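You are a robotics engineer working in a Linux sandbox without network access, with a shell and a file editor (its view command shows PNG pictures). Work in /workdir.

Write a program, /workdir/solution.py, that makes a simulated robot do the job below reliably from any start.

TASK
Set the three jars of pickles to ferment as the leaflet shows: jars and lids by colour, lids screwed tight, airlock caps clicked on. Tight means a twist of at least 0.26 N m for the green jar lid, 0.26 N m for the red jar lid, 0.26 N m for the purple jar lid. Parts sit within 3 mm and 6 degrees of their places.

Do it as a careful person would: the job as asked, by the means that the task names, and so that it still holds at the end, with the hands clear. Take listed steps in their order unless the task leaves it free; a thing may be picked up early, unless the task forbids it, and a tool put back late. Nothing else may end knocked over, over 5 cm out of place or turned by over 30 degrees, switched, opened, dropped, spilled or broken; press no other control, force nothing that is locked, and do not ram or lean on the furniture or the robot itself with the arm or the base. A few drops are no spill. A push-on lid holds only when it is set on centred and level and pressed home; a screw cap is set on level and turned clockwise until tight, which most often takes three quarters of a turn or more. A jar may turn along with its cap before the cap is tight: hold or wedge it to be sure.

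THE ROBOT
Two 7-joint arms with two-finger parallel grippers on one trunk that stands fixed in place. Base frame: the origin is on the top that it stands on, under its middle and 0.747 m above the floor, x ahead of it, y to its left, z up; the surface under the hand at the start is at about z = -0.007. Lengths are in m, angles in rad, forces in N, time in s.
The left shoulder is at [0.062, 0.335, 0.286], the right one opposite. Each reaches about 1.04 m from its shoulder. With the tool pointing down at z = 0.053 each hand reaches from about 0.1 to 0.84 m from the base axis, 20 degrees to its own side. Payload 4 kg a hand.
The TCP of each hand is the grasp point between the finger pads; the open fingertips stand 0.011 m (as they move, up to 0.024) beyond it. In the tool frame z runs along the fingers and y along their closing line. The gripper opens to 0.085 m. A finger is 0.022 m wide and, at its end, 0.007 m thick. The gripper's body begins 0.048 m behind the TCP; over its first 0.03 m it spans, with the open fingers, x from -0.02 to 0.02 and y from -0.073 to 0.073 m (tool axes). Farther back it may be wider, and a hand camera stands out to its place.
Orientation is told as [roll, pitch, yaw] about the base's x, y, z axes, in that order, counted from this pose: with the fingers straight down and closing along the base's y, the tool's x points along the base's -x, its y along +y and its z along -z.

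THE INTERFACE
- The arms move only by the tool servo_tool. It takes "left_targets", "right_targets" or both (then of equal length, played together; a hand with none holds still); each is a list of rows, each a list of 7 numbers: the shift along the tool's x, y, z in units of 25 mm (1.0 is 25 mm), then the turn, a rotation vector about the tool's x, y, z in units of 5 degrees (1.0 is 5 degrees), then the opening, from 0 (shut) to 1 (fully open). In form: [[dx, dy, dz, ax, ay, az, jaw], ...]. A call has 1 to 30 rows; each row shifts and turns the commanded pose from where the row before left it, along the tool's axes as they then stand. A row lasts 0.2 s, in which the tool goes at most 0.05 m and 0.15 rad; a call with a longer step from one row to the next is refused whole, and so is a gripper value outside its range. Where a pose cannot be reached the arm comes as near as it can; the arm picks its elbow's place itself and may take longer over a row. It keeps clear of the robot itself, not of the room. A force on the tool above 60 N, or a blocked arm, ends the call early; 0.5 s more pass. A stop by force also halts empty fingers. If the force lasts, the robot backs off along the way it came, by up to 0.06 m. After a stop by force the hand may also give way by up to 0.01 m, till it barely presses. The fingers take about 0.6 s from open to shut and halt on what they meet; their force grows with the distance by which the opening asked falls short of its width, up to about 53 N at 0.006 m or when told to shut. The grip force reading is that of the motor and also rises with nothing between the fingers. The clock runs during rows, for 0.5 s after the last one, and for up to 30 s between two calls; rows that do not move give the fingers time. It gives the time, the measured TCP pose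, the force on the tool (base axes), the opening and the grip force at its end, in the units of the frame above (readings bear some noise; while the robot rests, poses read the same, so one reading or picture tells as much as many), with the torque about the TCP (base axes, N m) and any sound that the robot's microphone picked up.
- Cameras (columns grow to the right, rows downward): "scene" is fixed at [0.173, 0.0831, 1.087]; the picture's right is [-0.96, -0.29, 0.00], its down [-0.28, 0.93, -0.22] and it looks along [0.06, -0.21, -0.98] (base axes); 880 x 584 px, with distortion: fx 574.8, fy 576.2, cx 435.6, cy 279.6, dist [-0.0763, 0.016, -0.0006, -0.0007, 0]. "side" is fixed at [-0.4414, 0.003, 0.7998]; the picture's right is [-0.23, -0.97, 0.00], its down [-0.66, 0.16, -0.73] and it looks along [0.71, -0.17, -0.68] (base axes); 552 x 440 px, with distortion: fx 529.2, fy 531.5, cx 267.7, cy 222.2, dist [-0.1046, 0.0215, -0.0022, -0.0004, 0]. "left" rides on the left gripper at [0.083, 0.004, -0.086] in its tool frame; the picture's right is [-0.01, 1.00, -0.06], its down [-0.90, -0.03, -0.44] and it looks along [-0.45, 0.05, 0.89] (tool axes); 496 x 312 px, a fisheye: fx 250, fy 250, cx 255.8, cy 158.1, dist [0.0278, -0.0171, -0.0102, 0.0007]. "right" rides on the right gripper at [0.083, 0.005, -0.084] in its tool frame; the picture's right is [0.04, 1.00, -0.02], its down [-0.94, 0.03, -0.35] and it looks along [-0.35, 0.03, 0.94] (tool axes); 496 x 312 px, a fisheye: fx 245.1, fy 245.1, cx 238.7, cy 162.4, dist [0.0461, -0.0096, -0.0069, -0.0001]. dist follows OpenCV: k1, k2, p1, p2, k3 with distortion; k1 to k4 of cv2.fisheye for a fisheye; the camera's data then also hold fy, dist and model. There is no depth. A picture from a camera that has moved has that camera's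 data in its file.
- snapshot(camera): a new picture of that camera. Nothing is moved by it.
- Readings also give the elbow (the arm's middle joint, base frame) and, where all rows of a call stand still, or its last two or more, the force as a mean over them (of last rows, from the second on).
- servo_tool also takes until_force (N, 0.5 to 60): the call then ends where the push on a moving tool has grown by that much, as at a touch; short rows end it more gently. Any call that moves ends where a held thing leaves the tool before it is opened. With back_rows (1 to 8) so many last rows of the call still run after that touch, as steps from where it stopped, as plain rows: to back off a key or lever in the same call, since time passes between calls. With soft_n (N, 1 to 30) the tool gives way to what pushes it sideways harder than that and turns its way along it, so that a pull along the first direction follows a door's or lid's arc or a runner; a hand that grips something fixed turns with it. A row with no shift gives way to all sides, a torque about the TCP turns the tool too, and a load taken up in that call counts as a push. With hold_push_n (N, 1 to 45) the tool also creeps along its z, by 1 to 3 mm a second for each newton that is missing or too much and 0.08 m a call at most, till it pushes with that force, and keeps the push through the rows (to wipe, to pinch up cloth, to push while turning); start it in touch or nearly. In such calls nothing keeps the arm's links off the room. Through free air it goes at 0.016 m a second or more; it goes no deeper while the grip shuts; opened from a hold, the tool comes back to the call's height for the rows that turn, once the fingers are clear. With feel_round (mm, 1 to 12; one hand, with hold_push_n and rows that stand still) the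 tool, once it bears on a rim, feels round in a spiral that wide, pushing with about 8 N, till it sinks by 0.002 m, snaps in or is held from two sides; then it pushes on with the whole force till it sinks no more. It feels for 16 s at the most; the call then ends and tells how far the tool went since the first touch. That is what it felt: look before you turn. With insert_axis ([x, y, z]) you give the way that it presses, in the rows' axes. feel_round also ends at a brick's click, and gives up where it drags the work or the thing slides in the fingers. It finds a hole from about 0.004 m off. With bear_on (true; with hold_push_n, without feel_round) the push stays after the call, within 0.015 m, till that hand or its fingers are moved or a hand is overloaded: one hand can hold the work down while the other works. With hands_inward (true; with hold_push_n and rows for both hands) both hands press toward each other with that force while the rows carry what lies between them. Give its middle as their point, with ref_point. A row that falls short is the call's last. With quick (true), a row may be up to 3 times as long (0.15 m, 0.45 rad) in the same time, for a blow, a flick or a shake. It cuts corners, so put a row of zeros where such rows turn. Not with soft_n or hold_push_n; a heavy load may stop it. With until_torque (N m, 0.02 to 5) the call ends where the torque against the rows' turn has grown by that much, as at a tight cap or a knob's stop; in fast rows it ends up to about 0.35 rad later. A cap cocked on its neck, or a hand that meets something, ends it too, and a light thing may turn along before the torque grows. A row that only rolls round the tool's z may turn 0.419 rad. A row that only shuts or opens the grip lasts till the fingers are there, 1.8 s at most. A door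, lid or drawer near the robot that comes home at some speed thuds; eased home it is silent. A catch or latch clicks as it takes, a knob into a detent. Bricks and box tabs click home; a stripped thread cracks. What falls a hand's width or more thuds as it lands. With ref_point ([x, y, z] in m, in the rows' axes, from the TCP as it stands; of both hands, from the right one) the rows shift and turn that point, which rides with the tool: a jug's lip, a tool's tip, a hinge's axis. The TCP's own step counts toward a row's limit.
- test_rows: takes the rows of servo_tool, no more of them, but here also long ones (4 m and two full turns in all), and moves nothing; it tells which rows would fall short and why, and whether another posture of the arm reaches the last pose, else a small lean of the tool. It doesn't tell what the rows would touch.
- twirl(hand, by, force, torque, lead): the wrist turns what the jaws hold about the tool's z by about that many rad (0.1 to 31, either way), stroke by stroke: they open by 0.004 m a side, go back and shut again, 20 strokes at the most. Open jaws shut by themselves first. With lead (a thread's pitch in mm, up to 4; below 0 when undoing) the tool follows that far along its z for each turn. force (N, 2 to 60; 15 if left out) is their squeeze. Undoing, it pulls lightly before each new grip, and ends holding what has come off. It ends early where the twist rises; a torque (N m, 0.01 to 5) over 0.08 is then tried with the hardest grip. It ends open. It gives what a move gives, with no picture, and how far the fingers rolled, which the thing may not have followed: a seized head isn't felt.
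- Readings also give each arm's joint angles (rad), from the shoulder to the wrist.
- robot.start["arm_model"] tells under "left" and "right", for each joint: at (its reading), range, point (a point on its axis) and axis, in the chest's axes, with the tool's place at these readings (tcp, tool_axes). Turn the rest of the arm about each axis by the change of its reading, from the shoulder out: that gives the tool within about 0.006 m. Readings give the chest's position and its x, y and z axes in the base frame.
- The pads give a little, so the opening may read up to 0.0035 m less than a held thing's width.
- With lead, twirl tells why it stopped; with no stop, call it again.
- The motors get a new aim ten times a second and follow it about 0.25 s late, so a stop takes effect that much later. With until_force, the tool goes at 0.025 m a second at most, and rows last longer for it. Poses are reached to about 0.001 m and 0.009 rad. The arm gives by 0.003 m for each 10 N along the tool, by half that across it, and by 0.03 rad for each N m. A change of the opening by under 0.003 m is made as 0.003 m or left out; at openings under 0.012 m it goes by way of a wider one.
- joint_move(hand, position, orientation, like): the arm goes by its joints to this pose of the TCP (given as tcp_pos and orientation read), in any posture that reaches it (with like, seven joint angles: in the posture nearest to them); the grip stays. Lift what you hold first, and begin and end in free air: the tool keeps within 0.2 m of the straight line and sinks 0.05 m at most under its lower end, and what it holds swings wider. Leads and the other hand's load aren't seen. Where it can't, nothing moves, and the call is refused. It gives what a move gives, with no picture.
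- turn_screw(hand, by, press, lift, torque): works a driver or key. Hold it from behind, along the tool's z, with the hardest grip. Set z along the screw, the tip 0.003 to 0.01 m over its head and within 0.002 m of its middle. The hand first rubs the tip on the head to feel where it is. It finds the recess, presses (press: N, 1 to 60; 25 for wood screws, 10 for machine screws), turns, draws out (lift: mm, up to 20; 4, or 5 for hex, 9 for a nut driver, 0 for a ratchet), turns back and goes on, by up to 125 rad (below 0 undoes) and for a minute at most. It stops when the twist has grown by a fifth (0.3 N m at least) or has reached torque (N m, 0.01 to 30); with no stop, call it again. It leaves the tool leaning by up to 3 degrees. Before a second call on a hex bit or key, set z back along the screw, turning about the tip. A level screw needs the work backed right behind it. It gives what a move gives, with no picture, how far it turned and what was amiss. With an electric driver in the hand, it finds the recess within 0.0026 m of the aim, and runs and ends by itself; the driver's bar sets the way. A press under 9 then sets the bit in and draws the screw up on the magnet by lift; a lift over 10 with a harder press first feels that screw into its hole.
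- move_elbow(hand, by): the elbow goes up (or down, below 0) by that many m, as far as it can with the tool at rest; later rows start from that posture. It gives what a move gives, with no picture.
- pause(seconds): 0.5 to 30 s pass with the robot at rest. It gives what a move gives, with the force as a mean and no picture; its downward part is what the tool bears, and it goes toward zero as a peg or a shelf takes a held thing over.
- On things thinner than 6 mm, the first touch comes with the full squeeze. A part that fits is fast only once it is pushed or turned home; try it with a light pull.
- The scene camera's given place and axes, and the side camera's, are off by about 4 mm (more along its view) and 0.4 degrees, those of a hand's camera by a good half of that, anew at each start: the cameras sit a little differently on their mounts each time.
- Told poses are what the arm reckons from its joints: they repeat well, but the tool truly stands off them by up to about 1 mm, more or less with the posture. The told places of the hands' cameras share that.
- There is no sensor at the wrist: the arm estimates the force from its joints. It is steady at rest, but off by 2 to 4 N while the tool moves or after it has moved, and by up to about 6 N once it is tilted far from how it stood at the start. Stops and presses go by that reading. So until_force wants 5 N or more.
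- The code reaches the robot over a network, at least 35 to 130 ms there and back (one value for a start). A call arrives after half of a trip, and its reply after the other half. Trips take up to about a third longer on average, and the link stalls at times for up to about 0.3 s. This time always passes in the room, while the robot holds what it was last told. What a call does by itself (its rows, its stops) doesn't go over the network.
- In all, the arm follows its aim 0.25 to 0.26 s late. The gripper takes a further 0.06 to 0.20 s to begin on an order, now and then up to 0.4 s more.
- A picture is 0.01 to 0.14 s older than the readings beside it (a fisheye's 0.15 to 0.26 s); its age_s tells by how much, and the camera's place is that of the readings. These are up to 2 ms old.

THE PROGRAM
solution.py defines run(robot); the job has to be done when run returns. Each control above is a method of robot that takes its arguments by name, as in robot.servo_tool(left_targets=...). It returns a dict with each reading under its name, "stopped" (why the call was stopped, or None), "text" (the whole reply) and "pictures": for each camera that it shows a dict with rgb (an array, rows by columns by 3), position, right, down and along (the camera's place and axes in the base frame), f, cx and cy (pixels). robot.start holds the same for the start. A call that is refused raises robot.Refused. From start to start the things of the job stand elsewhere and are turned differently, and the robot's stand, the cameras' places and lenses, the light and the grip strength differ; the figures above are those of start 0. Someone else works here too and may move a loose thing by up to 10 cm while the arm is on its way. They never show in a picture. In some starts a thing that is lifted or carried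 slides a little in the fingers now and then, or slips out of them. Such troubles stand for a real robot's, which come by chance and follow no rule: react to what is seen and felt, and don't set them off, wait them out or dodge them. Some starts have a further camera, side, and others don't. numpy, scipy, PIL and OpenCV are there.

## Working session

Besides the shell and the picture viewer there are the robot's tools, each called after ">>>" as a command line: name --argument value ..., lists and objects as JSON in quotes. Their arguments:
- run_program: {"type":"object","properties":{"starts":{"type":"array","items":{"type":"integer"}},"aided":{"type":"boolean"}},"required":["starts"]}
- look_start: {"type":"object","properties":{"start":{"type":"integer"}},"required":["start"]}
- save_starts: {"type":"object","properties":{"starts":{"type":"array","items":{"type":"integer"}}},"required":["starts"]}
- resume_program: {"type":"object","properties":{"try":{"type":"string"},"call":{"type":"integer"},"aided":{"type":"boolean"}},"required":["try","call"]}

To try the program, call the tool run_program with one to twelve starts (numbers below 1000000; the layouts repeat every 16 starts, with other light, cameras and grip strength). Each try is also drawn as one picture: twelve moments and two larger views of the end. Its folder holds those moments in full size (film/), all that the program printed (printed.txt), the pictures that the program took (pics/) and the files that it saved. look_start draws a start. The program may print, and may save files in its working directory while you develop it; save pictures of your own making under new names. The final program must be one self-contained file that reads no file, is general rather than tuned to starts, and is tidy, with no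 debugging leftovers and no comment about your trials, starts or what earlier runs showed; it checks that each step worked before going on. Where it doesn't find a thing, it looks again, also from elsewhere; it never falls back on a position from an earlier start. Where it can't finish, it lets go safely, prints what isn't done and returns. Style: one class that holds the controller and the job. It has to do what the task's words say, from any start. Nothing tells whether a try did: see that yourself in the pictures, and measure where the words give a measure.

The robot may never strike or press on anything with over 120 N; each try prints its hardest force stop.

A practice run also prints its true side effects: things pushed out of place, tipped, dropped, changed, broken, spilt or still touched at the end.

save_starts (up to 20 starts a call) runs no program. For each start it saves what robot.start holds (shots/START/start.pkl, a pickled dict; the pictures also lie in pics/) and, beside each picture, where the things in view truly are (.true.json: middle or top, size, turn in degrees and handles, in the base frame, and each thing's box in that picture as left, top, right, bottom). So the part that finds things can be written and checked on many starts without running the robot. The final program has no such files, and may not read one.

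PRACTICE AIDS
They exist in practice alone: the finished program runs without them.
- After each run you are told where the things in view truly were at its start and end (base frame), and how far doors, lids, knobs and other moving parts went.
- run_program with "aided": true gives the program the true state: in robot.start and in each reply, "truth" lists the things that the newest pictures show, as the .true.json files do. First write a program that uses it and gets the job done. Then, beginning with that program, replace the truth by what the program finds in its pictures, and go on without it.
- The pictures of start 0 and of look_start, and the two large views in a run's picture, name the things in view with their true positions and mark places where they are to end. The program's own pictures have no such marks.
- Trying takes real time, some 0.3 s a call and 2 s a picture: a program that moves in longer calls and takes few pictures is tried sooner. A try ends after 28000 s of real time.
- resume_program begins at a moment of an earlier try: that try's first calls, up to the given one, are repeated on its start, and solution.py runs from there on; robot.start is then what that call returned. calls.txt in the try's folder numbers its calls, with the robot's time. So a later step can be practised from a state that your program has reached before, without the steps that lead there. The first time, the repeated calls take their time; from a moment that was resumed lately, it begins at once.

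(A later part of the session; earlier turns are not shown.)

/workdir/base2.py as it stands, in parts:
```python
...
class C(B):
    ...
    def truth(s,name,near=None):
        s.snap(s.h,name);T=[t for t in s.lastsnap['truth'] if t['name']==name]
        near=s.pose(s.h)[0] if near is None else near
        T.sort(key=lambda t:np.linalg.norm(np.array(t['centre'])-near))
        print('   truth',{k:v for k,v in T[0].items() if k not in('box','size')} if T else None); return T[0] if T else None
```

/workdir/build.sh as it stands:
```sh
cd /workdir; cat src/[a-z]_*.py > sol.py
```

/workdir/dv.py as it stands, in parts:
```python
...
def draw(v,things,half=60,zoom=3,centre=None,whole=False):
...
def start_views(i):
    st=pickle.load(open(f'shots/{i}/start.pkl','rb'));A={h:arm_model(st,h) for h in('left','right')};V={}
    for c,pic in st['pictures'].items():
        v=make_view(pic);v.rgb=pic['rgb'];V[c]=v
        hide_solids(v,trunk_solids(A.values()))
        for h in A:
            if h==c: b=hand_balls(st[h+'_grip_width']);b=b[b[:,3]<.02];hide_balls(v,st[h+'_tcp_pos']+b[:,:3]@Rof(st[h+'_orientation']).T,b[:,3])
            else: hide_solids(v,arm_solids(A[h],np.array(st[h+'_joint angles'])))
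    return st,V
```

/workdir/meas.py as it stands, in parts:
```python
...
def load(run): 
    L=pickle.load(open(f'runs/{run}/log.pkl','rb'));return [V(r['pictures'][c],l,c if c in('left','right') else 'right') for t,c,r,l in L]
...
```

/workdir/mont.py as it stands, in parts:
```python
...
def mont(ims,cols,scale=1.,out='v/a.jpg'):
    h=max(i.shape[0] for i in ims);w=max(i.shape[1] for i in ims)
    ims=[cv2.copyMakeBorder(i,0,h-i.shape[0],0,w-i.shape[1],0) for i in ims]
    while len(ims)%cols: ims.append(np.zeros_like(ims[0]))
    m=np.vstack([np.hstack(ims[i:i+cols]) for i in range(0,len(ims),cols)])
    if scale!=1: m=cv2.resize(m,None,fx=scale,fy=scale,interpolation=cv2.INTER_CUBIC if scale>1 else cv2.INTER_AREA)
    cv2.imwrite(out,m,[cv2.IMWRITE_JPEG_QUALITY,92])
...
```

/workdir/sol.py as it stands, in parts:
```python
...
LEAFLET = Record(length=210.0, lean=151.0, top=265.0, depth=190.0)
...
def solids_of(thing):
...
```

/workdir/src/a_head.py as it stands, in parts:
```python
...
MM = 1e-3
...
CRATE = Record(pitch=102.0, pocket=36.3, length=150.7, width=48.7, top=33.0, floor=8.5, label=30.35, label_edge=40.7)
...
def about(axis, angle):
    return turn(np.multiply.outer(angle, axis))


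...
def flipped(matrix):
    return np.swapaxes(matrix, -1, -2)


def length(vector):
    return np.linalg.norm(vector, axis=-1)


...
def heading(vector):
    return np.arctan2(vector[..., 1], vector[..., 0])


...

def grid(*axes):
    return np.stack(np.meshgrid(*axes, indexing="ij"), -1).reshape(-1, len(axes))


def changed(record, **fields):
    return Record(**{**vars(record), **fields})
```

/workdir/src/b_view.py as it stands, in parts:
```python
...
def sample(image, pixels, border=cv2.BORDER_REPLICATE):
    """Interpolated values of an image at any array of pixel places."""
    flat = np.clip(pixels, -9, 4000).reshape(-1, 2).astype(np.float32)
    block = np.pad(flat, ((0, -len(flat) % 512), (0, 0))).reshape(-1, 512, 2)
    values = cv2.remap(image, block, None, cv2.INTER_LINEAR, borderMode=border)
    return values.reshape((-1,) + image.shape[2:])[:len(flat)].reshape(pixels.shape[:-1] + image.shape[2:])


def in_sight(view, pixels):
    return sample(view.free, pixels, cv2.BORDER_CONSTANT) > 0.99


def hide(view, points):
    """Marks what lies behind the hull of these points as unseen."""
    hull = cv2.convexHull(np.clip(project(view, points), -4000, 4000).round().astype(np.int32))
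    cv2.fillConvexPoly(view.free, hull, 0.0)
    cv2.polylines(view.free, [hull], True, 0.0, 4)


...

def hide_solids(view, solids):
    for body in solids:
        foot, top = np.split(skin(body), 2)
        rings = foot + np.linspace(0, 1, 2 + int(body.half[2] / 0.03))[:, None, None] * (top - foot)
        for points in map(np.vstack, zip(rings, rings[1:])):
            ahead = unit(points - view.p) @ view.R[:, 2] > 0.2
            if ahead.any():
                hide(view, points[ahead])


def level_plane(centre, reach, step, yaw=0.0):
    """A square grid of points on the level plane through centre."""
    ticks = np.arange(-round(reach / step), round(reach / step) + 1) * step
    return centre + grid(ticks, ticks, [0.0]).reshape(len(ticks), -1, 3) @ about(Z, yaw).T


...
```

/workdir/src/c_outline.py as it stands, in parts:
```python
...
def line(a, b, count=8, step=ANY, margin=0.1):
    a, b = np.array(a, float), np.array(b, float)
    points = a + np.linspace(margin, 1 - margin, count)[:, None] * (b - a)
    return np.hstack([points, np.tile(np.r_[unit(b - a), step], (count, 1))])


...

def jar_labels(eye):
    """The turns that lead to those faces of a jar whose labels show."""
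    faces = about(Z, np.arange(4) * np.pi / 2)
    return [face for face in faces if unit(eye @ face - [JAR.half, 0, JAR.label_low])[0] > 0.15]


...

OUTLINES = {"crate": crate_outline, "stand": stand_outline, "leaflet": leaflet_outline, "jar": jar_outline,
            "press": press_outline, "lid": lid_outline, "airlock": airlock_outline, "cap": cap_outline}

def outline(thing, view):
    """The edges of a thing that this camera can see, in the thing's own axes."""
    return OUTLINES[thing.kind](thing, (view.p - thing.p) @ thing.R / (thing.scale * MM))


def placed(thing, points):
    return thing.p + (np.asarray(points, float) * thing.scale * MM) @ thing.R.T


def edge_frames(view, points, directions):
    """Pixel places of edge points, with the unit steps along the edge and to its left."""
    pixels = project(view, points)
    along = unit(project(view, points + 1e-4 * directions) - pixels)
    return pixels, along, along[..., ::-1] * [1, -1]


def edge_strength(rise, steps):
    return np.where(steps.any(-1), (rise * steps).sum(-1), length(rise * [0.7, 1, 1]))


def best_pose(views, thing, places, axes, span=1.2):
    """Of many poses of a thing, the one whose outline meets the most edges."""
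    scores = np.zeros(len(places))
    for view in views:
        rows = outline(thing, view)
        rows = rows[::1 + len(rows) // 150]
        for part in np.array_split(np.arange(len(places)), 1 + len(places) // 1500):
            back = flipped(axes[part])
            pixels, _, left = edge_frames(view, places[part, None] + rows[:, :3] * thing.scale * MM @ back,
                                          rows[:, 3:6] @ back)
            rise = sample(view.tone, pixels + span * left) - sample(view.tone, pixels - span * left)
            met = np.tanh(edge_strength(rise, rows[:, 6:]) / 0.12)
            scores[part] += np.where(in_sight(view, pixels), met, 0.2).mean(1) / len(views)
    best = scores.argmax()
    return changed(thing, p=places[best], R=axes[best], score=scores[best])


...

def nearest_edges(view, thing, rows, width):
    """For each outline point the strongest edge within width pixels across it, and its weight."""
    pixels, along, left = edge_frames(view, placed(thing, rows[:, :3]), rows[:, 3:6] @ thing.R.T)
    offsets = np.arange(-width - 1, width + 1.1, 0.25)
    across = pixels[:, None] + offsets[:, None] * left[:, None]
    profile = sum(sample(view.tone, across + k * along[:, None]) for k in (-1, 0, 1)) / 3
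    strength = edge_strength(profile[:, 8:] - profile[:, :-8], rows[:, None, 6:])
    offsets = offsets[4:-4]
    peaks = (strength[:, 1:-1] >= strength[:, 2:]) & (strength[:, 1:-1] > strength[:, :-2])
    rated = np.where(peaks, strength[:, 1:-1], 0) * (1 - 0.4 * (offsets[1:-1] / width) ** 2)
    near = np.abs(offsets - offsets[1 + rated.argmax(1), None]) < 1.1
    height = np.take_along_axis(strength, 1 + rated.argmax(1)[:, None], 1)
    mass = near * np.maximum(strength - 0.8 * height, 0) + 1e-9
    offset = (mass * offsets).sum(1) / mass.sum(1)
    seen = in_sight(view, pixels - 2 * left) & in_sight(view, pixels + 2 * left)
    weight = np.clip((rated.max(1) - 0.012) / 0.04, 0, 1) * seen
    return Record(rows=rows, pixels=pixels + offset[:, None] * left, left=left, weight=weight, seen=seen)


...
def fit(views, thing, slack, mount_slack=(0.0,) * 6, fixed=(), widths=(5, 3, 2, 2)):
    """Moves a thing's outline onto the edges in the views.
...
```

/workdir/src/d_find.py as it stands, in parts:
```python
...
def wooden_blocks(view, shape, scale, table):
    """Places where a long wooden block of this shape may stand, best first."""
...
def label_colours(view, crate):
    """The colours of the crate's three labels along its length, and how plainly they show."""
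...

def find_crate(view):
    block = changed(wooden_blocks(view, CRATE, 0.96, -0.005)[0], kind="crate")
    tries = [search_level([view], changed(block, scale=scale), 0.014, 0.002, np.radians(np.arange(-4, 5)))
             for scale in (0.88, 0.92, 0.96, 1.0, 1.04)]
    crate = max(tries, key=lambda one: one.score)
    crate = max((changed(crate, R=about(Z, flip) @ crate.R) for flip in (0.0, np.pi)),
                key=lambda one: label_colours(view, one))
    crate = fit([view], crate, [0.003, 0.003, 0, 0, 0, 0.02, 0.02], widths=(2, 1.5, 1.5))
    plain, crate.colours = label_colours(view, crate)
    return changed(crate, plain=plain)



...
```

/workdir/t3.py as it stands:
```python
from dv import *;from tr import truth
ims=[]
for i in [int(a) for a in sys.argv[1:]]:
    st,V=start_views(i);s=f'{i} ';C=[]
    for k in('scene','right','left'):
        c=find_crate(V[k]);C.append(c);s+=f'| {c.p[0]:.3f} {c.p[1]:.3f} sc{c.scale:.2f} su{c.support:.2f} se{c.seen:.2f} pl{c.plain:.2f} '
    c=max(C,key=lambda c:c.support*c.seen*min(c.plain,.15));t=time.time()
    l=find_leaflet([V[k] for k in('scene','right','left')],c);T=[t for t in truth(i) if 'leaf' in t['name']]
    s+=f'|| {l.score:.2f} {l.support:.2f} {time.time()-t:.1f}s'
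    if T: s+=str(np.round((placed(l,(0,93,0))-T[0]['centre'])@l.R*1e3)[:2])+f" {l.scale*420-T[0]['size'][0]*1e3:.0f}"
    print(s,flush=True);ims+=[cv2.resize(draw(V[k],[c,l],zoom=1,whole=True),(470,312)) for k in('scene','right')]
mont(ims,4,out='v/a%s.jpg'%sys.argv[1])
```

View /workdir/v/a10.jpg

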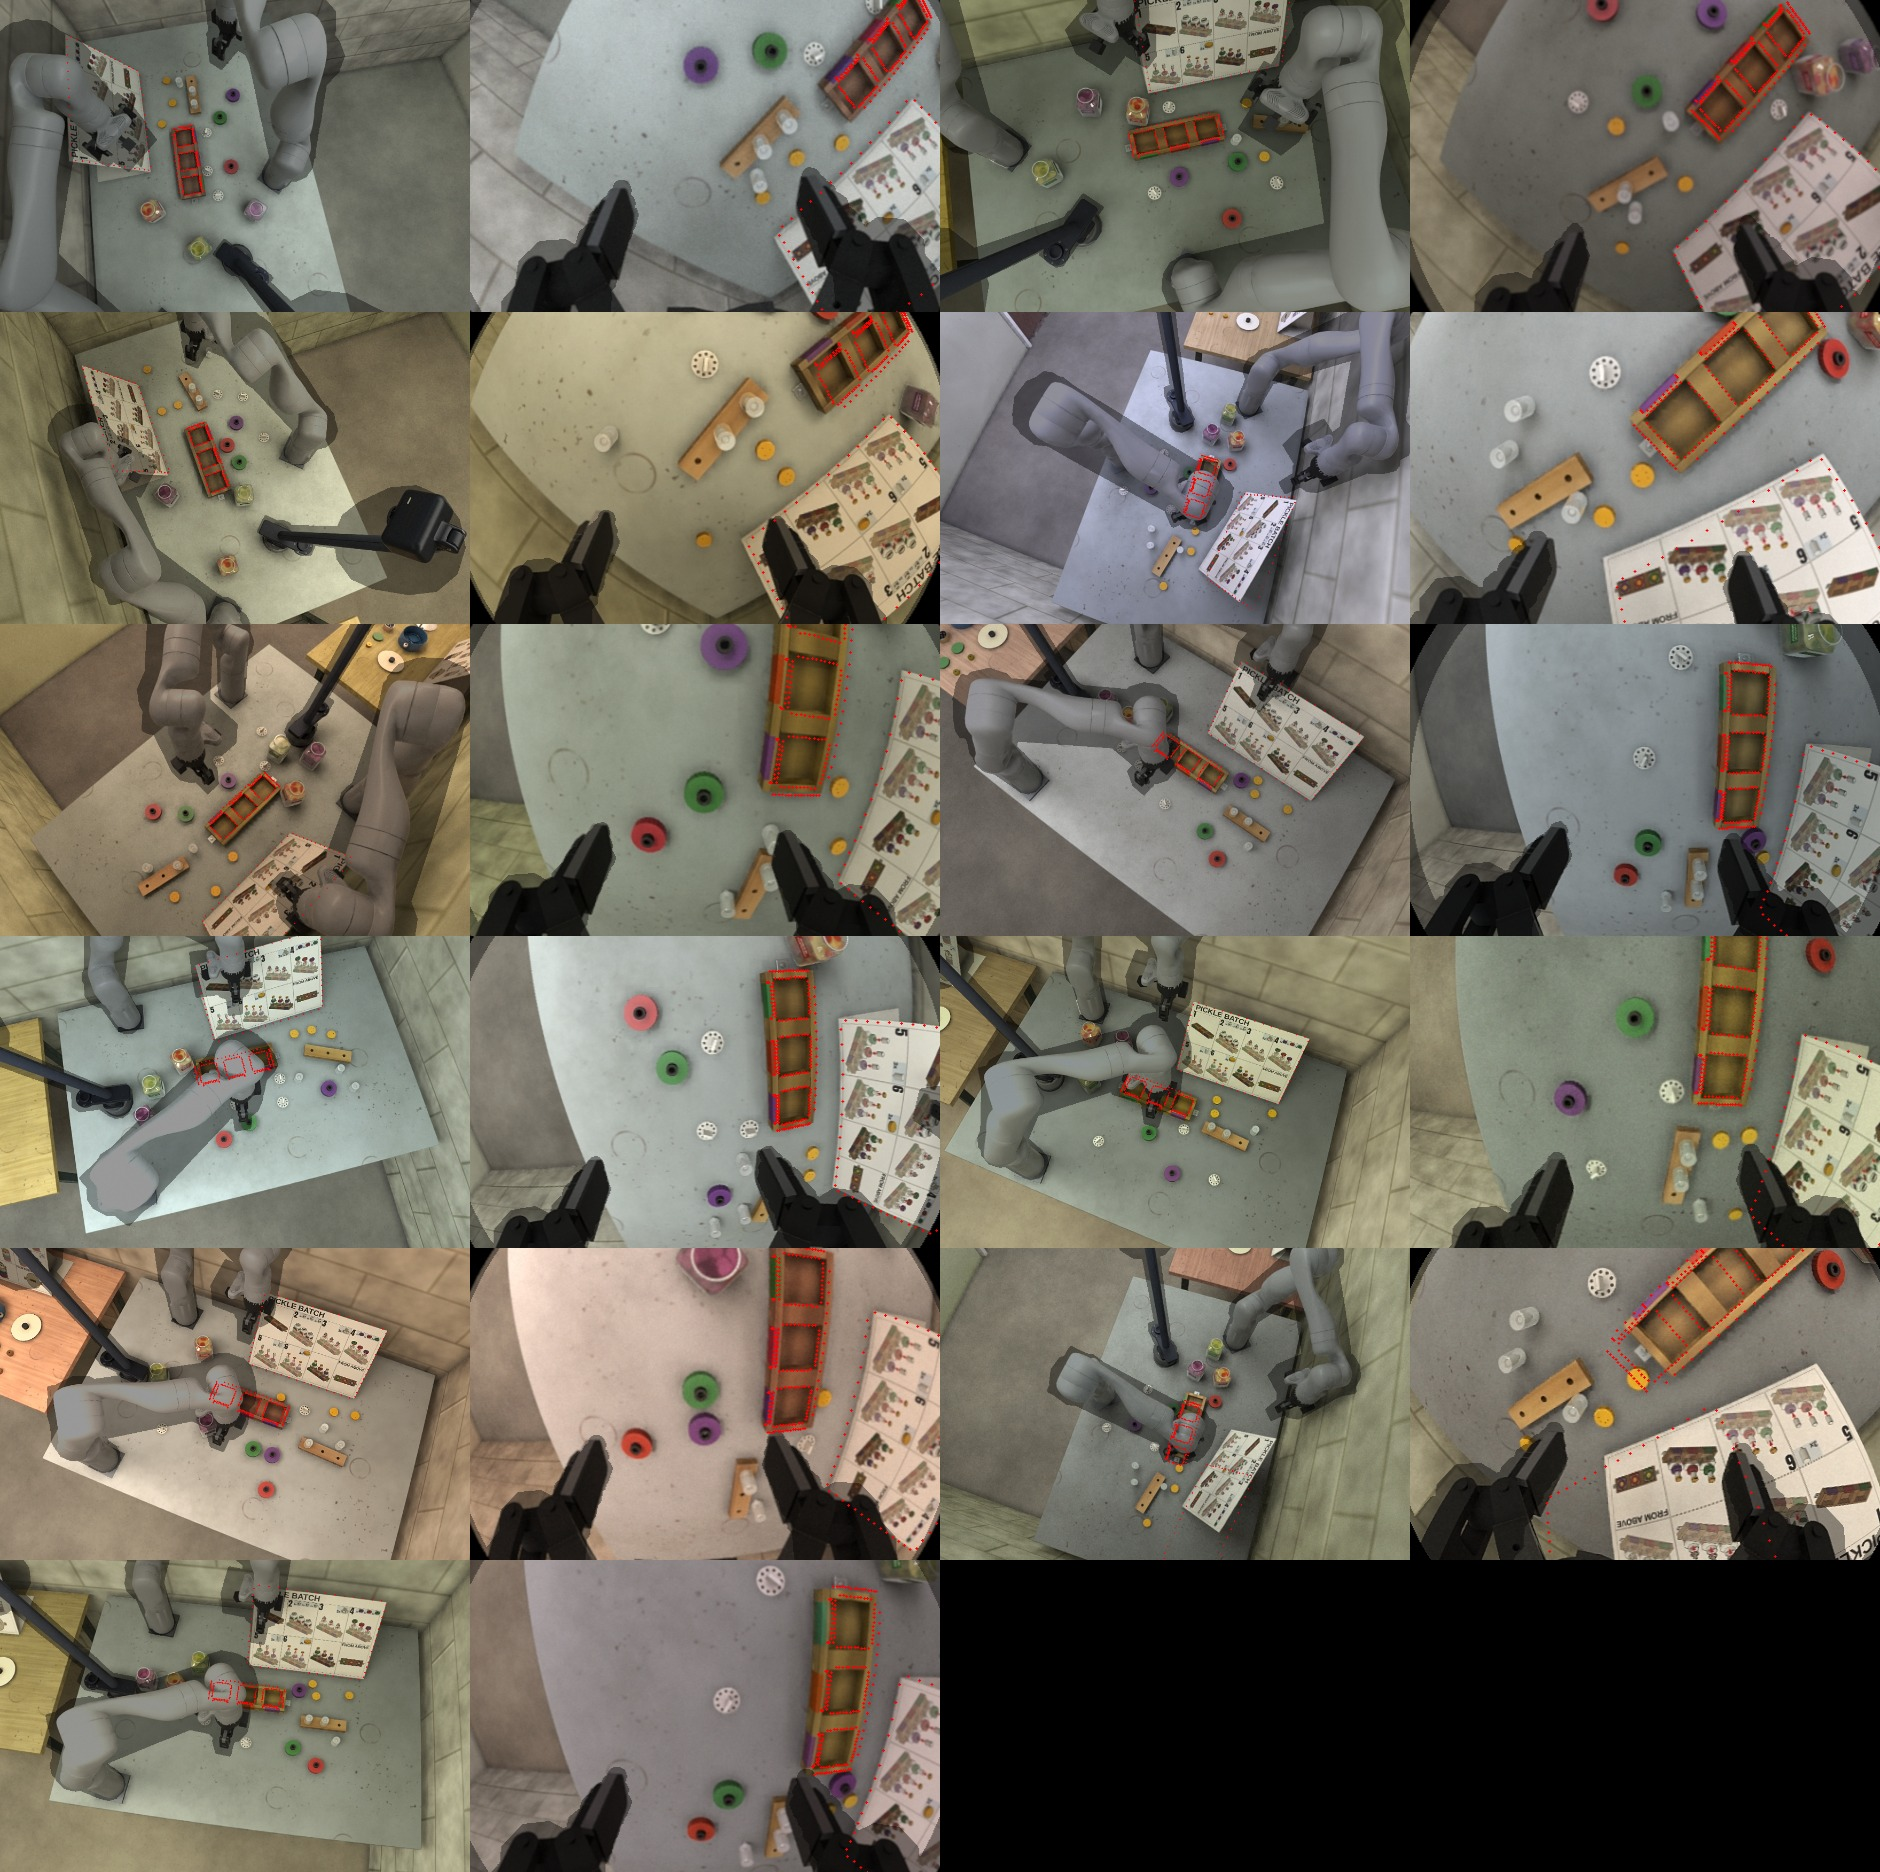

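```bash
cd /workdir && python3 - <<'EOF'
s=open('src/c_outline.py').read()
a=s.index('def best_pose');b=s.index('def nearest_edges')
s=s[:a]+'''def search(views, thing, shifts, yaws=(0.0,), blur=0.0):
    """Of all these shifts (own axes) and level turns of a thing, the one whose outline meets the most edges."""
    shift, yaw = grid(np.arange(len(shifts)), np.arange(len(yaws))).T
    places, axes = (thing.p + shifts @ thing.R.T)[shift], (about(Z, np.array(yaws)) @ thing.R)[yaw]
    scores = np.zeros(len(places))
    for view in views:
        rows = outline(thing, view)
        rows = rows[::1 + len(rows) // 120]
        for part in np.array_split(np.arange(len(places)), 1 + len(places) // 1000):
            points = places[part, None] + rows[:, :3] * thing.scale * MM @ flipped(axes[part])
            pixels, _, left = edge_frames(view, points, rows[:, 3:6] @ flipped(axes[part]))
            left *= np.maximum(1.2, blur * view.f[0] / length(points - view.p))[..., None]
            rise = sample(view.tone, pixels + left) - sample(view.tone, pixels - left)
            met = np.tanh(edge_strength(rise, rows[:, 6:]) / 0.12)
            scores[part] += np.where(in_sight(view, pixels), met, 0.2).mean(1) / len(views)
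    best = scores.argmax()
    return changed(thing, p=places[best], R=axes[best], score=scores[best])


'''+s[b:]
open('src/c_outline.py','w').write(s)
s=open('src/a_head.py').read()
s=s.replace('''def grid(''','''def ticks(reach, step):
    return np.arange(-round(reach / step), round(reach / step) + 1) * step


def grid(''').replace('''def changed(''','''def level_shifts(along, across, step):
    return grid(ticks(along, step), ticks(across, step), [0.0])


def changed(''')
open('src/a_head.py','w').write(s)
s=open('src/b_view.py').read()
s=s.replace('''    ticks = np.arange(-round(reach / step), round(reach / step) + 1) * step
    return centre + grid(ticks, ticks, [0.0]).reshape(len(ticks), -1, 3) @ about(Z, yaw).T''','''    return centre + level_shifts(reach, reach, step).reshape(len(ticks(reach, step)), -1, 3) @ about(Z, yaw).T''')
open('src/b_view.py','w').write(s)
s=open('src/d_find.py').read()
a=s.index('def find_crate')
s=s[:a]+'''def best(things):
    return max(things, key=lambda thing: thing.score)


def find_crate(view):
    crate = changed(wooden_blocks(view, CRATE, 0.96, -0.005)[0], kind="crate")
    crate = search([view], crate, level_shifts(0.06, 0.012, 0.003), np.radians(ticks(6, 1.5)), 0.003)
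    crate = best(search([view], changed(crate, scale=scale), level_shifts(0.008, 0.004, 0.002), np.radians(ticks(2, 1)))
                 for scale in np.arange(0.84, 1.1, 0.03))
    crate = max((changed(crate, R=about(Z, flip) @ crate.R) for flip in (0.0, np.pi)),
                key=lambda one: label_colours(view, one))
    crate = fit([view], crate, [0.003, 0.003, 0, 0, 0, 0.02, 0.02], widths=(2, 1.5, 1.5))
    plain, colours = label_colours(view, crate)
    return changed(crate, colours=colours, score=crate.support ** 2 * crate.seen * min(plain / 0.15, 1))


def find_leaflet(views, crate):
    """The leaflet's board, looked for behind the crate."""
    board = Record(kind="leaflet", p=crate.p + 0.18 * crate.R[:, 1], R=crate.R, scale=1.0)
    shifts = grid(ticks(0.33, 0.03), ticks(0.12, 0.02), [0.0])
    board = best(search(views, changed(board, R=about(Z, yaw) @ board.R), shifts, blur=0.025)
                 for yaw in np.radians(ticks(32, 2)))
    board = best(search(views, changed(board, scale=scale), level_shifts(0.032, 0.024, 0.008),
                        np.radians(ticks(6, 1.5)), 0.009) for scale in np.arange(0.86, 1.15, 0.035))
    return fit(views, board, [0.005, 0.005, 0, 0, 0, 0.02, 0.02], widths=(5, 4, 3))
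'''
open('src/d_find.py','w').write(s)
s=open('t3.py').read().replace("pl{c.plain:.2f}","S{c.score:.2f}").replace("c=max(C,key=lambda c:c.support*c.seen*min(c.plain,.15))","c=best(C)").replace("sc{c.scale:.2f} su{c.support:.2f} se{c.seen:.2f} ","").replace("{time.time()-t:.1f}s","{time.time()-t:.1f}s yaw{np.degrees(heading(l.R[:,0])):.0f} d{np.degrees(heading((c.R.T@l.R)[:,0])):.0f} rear-shoulder{(placed(l,(0,190,0))-[.06,.33,0])@l.R[:,1]:.3f} ")
open('t3.py','w').write(s)
EOF
sh build.sh; export OMP_NUM_THREADS=1; python3 t3.py 0 1 2 3 4 5 6 7 8 9 16 17 18 19 20 23 > o1 & python3 t3.py 10 11 12 13 14 15 21 22 25 29 31 24 26 27 28 30 > o2; wait; cat o1 o2
```

```text
0 | 0.380 -0.134 S1.00 | 0.372 -0.139 S0.90 | 0.363 -0.139 S0.67 || 0.50 0.54 0.5s yaw-50 d2 rear-shoulder0.273 
1 | 0.344 -0.050 S0.99 | 0.350 -0.047 S0.82 | 0.345 -0.048 S0.62 || 0.64 0.57 0.5s yaw-47 d-4 rear-shoulder0.317 
2 | 0.392 -0.120 S0.88 | 0.397 -0.119 S0.82 | 0.399 -0.119 S0.96 || 0.68 0.56 0.5s yaw-55 d-6 rear-shoulder0.367 
3 | 0.418 -0.122 S0.99 | 0.413 -0.118 S0.70 | 0.416 -0.120 S0.76 || 0.61 0.77 0.5s yaw-45 d-3 rear-shoulder0.290 [ 3. -2.] 3
4 | 0.422 -0.147 S0.89 | 0.431 -0.152 S0.97 | 0.425 -0.147 S0.96 || 0.59 0.86 0.5s yaw-30 d14 rear-shoulder0.060 
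5 | 0.446 0.087 S0.91 | 0.453 0.078 S0.99 | 0.451 0.085 S0.93 || 0.61 0.36 0.5s yaw12 d6 rear-shoulder0.001 [-7. -1.] 4
6 | 0.427 0.020 S1.00 | 0.420 0.028 S0.97 | 0.420 0.033 S0.49 || 0.60 0.30 0.5s yaw-8 d-2 rear-shoulder0.080 [ 6. -8.] 1
7 | 0.379 -0.056 S1.00 | 0.377 -0.062 S0.60 | 0.379 -0.058 S0.45 || 0.66 0.70 0.5s yaw-38 d1 rear-shoulder0.244 
8 | 0.419 -0.148 S0.99 | 0.400 -0.181 S0.11 | 0.418 -0.155 S0.94 || 0.58 0.63 0.5s yaw-44 d-2 rear-shoulder0.260 
9 | 0.460 0.086 S0.98 | 0.460 0.073 S0.98 | 0.457 0.074 S0.89 || 0.54 0.50 0.5s yaw4 d0 rear-shoulder0.093 [1. 9.] 7
16 | 0.366 -0.132 S1.00 | 0.368 -0.138 S0.97 | 0.372 -0.134 S0.97 || 0.62 0.92 0.5s yaw-51 d1 rear-shoulder0.283 
17 | 0.354 -0.048 S1.00 | 0.346 -0.044 S0.81 | 0.350 -0.049 S0.66 || 0.58 0.48 0.5s yaw-45 d-3 rear-shoulder0.300 
18 | 0.396 -0.125 S0.96 | 0.401 -0.117 S0.90 | 0.400 -0.122 S0.90 || 0.69 0.57 0.5s yaw-54 d-6 rear-shoulder0.357 
19 | 0.408 -0.118 S1.00 | 0.414 -0.121 S0.91 | 0.413 -0.122 S0.96 || 0.63 0.91 0.5s yaw-45 d-4 rear-shoulder0.289 
20 | 0.436 -0.146 S0.96 | 0.426 -0.150 S0.98 | 0.430 -0.146 S0.65 || 0.65 0.59 0.5s yaw-30 d14 rear-shoulder0.061 [ 3. -4.] 3
23 | 0.383 -0.054 S0.99 | 0.377 -0.062 S0.74 | 0.378 -0.053 S0.69 || 0.60 0.58 0.5s yaw-38 d0 rear-shoulder0.254 
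10 | 0.359 -0.170 S0.98 | 0.366 -0.178 S0.86 | 0.360 -0.177 S0.57 || 0.46 0.32 0.5s yaw-42 d1 rear-shoulder0.145 
11 | 0.378 -0.079 S1.00 | 0.386 -0.083 S0.95 | 0.385 -0.084 S0.93 || 0.56 0.77 0.5s yaw-43 d0 rear-shoulder0.284 [ 0. -2.] -3
12 | 0.361 -0.145 S1.00 | 0.359 -0.161 S0.76 | 0.363 -0.157 S0.19 || 0.59 0.48 0.5s yaw-43 d1 rear-shoulder0.202 
13 | 0.556 -0.322 S0.00 | 0.339 -0.050 S0.75 | 0.339 -0.052 S0.32 || 0.71 0.36 0.5s yaw-57 d-16 rear-shoulder0.373 [-0.  1.] 6
14 | 0.382 0.063 S0.96 | 0.377 0.056 S0.68 | 0.379 0.046 S0.03 || 0.51 0.62 0.5s yaw-1 d-1 rear-shoulder0.112 [ 2. -2.] 2
15 | 0.467 0.087 S0.43 | 0.459 0.086 S0.99 | 0.458 0.086 S0.64 || 0.59 0.72 0.5s yaw4 d-1 rear-shoulder0.064 [ 4. -5.] 0
21 | -0.244 -0.001 S0.00 | 0.450 0.076 S1.00 | 0.454 0.089 S0.86 || 0.34 0.21 0.5s yaw0 d-6 rear-shoulder0.000 [ -5. -99.] -37
22 | 0.582 -0.015 S-0.03 | 0.421 0.030 S0.82 | 0.420 0.030 S0.90 || 0.65 0.86 0.5s yaw-5 d1 rear-shoulder0.051 [-3. -6.] -1
25 | 0.477 0.039 S0.01 | 0.458 0.077 S0.88 | 0.460 0.071 S0.89 || 0.59 0.60 0.5s yaw4 d1 rear-shoulder0.074 [ 3. -5.] 6
29 | 0.571 -0.355 S0.00 | 0.341 -0.052 S0.62 | 0.336 -0.051 S0.43 || 0.77 0.50 0.5s yaw-58 d-17 rear-shoulder0.382 [4. 1.] 6
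31 | -0.265 -0.093 S0.00 | 0.462 0.083 S0.92 | 0.458 0.091 S0.97 || 0.59 0.70 0.5s yaw4 d-0 rear-shoulder0.063 [ 0. -4.] 4
24 | 0.411 -0.163 S1.00 | 0.417 -0.157 S0.93 | 0.421 -0.150 S0.38 || 0.65 0.47 0.5s yaw-47 d-5 rear-shoulder0.292 
26 | 0.366 -0.181 S1.00 | 0.400 -0.209 S0.00 | 0.362 -0.173 S0.96 || 0.52 0.67 0.5s yaw-42 d0 rear-shoulder0.186 
27 | 0.374 -0.090 S1.00 | 0.381 -0.075 S0.71 | 0.387 -0.084 S0.87 || 0.55 0.34 0.5s yaw-46 d-2 rear-shoulder0.308 
28 | 0.369 -0.154 S1.00 | 0.365 -0.158 S0.58 | 0.360 -0.155 S0.95 || 0.55 0.74 0.5s yaw-44 d0 rear-shoulder0.219 
30 | 0.372 0.047 S1.00 | 0.378 0.055 S0.65 | 0.384 0.055 S0.78 || 0.69 0.40 0.5s yaw-1 d-1 rear-shoulder0.098 [ -3. -11.] -4
```

```bash
cd /workdir && python3 - <<'EOF'
s=open('src/c_outline.py').read()
s=s.replace('''def jar_labels(''','''def corner_outline(thing, eye):
    return np.vstack([line((-1050, 0, 0), (0, 0, 0), 36, margin=0.01), line((0, 0, 0), (0, -650, 0), 20, margin=0.01)])


def jar_labels(''').replace('''OUTLINES = {"crate": crate_outline, "stand": stand_outline, "leaflet": leaflet_outline, "jar": jar_outline,
            "press": press_outline, "lid": lid_outline, "airlock": airlock_outline, "cap": cap_outline}''','''OUTLINES = {"crate": crate_outline, "stand": stand_outline, "leaflet": leaflet_outline, "corner": corner_outline,
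            "jar": jar_outline, "press": press_outline, "lid": lid_outline, "airlock": airlock_outline,
            "cap": cap_outline}''')
open('src/c_outline.py','w').write(s)
s=open('src/d_find.py').read()
a=s.index('def find_leaflet')
s=s[:a]+'''def find_leaflet(views, crate):
    """The leaflet's board, looked for behind the crate."""
    board = Record(kind="leaflet", p=crate.p + 0.18 * crate.R[:, 1], R=crate.R, scale=1.0)
    shifts = grid(ticks(0.33, 0.03), ticks(0.12, 0.015), [0.0])
    rough = [search(views, changed(board, R=about(Z, yaw) @ board.R), shifts, blur=0.018)
             for yaw in np.radians(ticks(33, 3))]
    board = best(search(views, changed(board, scale=scale), level_shifts(0.032, 0.016, 0.008),
                        np.radians(ticks(3, 1.5)), 0.009)
                 for board in sorted(rough, key=lambda one: -one.score)[:6] for scale in np.arange(0.88, 1.13, 0.04))
    return fit(views, board, [0.005, 0.005, 0, 0, 0, 0.02, 0.02], widths=(5, 4, 3))


def find_corner(views, crate, leaflet):
    """The corner of the top where the wall behind the leaflet meets the side wall."""
    rear = (placed(leaflet, (0, LEAFLET.depth, 0)) - crate.p) @ crate.R
    shifts = grid(np.arange(0.4, 0.85, 0.012) - rear[0], np.arange(-0.02, 0.12, 0.007), [0.0])
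    views = [masked(view, solids_of(leaflet)) for view in views]
    return best(search(views, Record(kind="corner", p=crate.p + crate.R @ rear, R=about(Z, yaw) @ crate.R, scale=1.0),
                       shifts, blur=0.012, contrast=0.4) for yaw in np.radians(ticks(18, 1)))
'''
open('src/d_find.py','w').write(s)
s=open('src/c_outline.py').read().replace("blur=0.0):","blur=0.0, contrast=0.12):").replace("/ 0.12)","/ contrast)");open('src/c_outline.py','w').write(s)
s=open('src/b_view.py').read()
s=s.replace('''def hide_solids(view, solids):
''','''def masked(view, solids):
    """A copy of the view in which these solids, and what lies behind them, count as unseen."""
    view = changed(view, free=view.free.copy())
''').replace('''                hide(view, points[ahead])
''','''                hide(view, points[ahead])
    return view
''');open('src/b_view.py','w').write(s)
s=open('dv.py').read().replace("hide_solids(v,","v=masked(v,").replace(";V[c]=v\n","\n").replace("    return st,V","        V[c]=v\n    return st,V");open('dv.py','w').write(s)
EOF
sh build.sh; cat > t3.py <<'EOF'
from dv import *;from tr import truth
ims=[]
for i in [int(a) for a in sys.argv[1:]]:
    st,V=start_views(i);s=f'{i} '
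    c=pickle.load(open(f'v/w{i}.pkl','rb'))[0] if os.path.exists(f'v/w{i}.pkl') else best(find_crate(V[k]) for k in('scene','right','left'))
    W=[V[k] for k in('scene','right','left')];t=time.time()
    l=find_leaflet(W,c);k=find_corner(W,c,l);T=[t for t in truth(i) if 'leaf' in t['name']]
    pickle.dump((c,l,k),open(f'v/w{i}.pkl','wb'))
    s+=f'{l.score:.2f} {time.time()-t:.1f}s {l.p[:2]} corner {k.score:.2f} {np.degrees(heading(k.R[:,0])):.0f} {((k.p-[.06,.33,0])@k.R)[:2]} {((k.p-c.p)@k.R)[:2]}'
    if T: s+=str(np.round((placed(l,(0,93,0))-T[0]['centre'])@l.R*1e3)[:2])+f" {l.scale*420-T[0]['size'][0]*1e3:.0f}"
    print(s,flush=True);ims+=[draw(V['scene'],[c,l,k],zoom=.53,whole=True)]
mont(ims,4,out='v/a%s.jpg'%sys.argv[1])
EOF
export OMP_NUM_THREADS=1; python3 t3.py $(seq 0 15) > o1 & python3 t3.py $(seq 16 31) > o2; wait; paste -d '\n' o1 o2
```

```text
0 0.54 1.5s [ 0.638 -0.22 ] corner 0.26 -47 [1.226 0.338] [0.669 0.423]
16 0.62 1.5s [ 0.629 -0.215] corner 0.26 -51 [1.209 0.329] [0.658 0.383]
1 0.66 1.5s [ 0.606 -0.092] corner 0.32 -42 [1.111 0.354] [0.646 0.446]
17 0.57 1.5s [ 0.619 -0.093] corner 0.27 -43 [1.119 0.344] [0.646 0.419]
2 0.71 1.6s [ 0.662 -0.226] corner 0.32 -49 [1.213 0.337] [0.652 0.375]
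18 0.69 1.6s [ 0.659 -0.229] corner 0.30 -50 [0.983 0.356] [0.418 0.394]
3 0.62 1.6s [ 0.58  -0.045] corner 0.30 -41 [1.207 0.28 ] [0.64  0.383][ 3. -2.] 3
19 0.63 1.6s [ 0.576 -0.045] corner 0.26 -42 [1.205 0.324] [0.646 0.418]
4 0.59 1.6s [ 0.617 -0.135] corner 0.32 -44 [1.267 0.317] [0.664 0.402]
20 0.64 1.6s [ 0.623 -0.135] corner 0.33 -46 [1.253 0.345] [0.653 0.411][ 3. -4.] 3
5 0.62 1.6s [0.599 0.239] corner 0.30 6 [1.004 0.104] [0.64  0.396][-6. -1.] 4
21 0.61 1.6s [0.608 0.241] corner 0.30 7 [1.014 0.097] [0.658 0.396][ 5. -1.] 6
6 0.61 1.6s [0.666 0.139] corner 0.34 -5 [1.039 0.112] [0.646 0.388][  8. -11.] 2
22 0.66 1.6s [0.657 0.146] corner 0.33 -6 [1.028 0.138] [0.64 0.4 ][-3. -6.] -1
7 0.66 1.6s [ 0.634 -0.059] corner 0.30 -37 [1.134 0.296] [0.646 0.408]
23 0.62 1.6s [ 0.636 -0.056] corner 0.27 -39 [0.911 0.311] [0.418 0.402]
8 0.58 1.6s [ 0.702 -0.192] corner 0.32 -42 [1.227 0.304] [0.64  0.419]
24 0.64 1.6s [ 0.701 -0.195] corner 0.29 -40 [1.237 0.275] [0.652 0.432]
9 0.59 1.7s [0.599 0.256] corner 0.27 2 [1.034 0.136] [0.646 0.409][1. 4.] 8
25 0.63 1.7s [0.603 0.248] corner 0.36 2 [1.046 0.113] [0.658 0.389][ 3. -5.] 6
10 0.58 1.7s [ 0.625 -0.209] corner 0.33 -43 [1.223 0.212] [0.664 0.378]
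26 0.54 1.7s [ 0.624 -0.208] corner 0.29 -42 [1.21  0.208] [0.64 0.38]
11 0.56 1.6s [ 0.594 -0.056] corner 0.28 -43 [0.965 0.346] [0.454 0.43 ][-34. -17.] -71
27 0.57 1.6s [ 0.612 -0.086] corner 0.27 -41 [1.172 0.361] [0.659 0.471]
12 0.57 1.7s [ 0.624 -0.18 ] corner 0.36 -45 [1.195 0.25 ] [0.646 0.371]
28 0.55 1.6s [ 0.625 -0.179] corner 0.25 -45 [0.96  0.293] [0.4   0.421]
13 0.70 1.8s [ 0.535 -0.043] corner 0.35 -40 [1.103 0.298] [0.645 0.411][-4. -2.] -3
29 0.76 1.7s [ 0.539 -0.047] corner 0.39 -40 [1.095 0.304] [0.633 0.414][4. 1.] 5
14 0.51 1.8s [0.538 0.235] corner 0.33 0 [0.961 0.136] [0.64  0.405][ 3. -8.] -4
30 0.66 1.7s [0.537 0.233] corner 0.34 0 [1.033 0.14 ] [0.724 0.425][  2. -10.] -3
15 0.60 1.7s [0.66  0.236] corner 0.39 5 [1.03  0.105] [0.652 0.382][ 4. -6.] -0
31 0.61 1.6s [0.655 0.237] corner 0.27 5 [1.02  0.129] [0.646 0.405][ 0. -4.] 4
```

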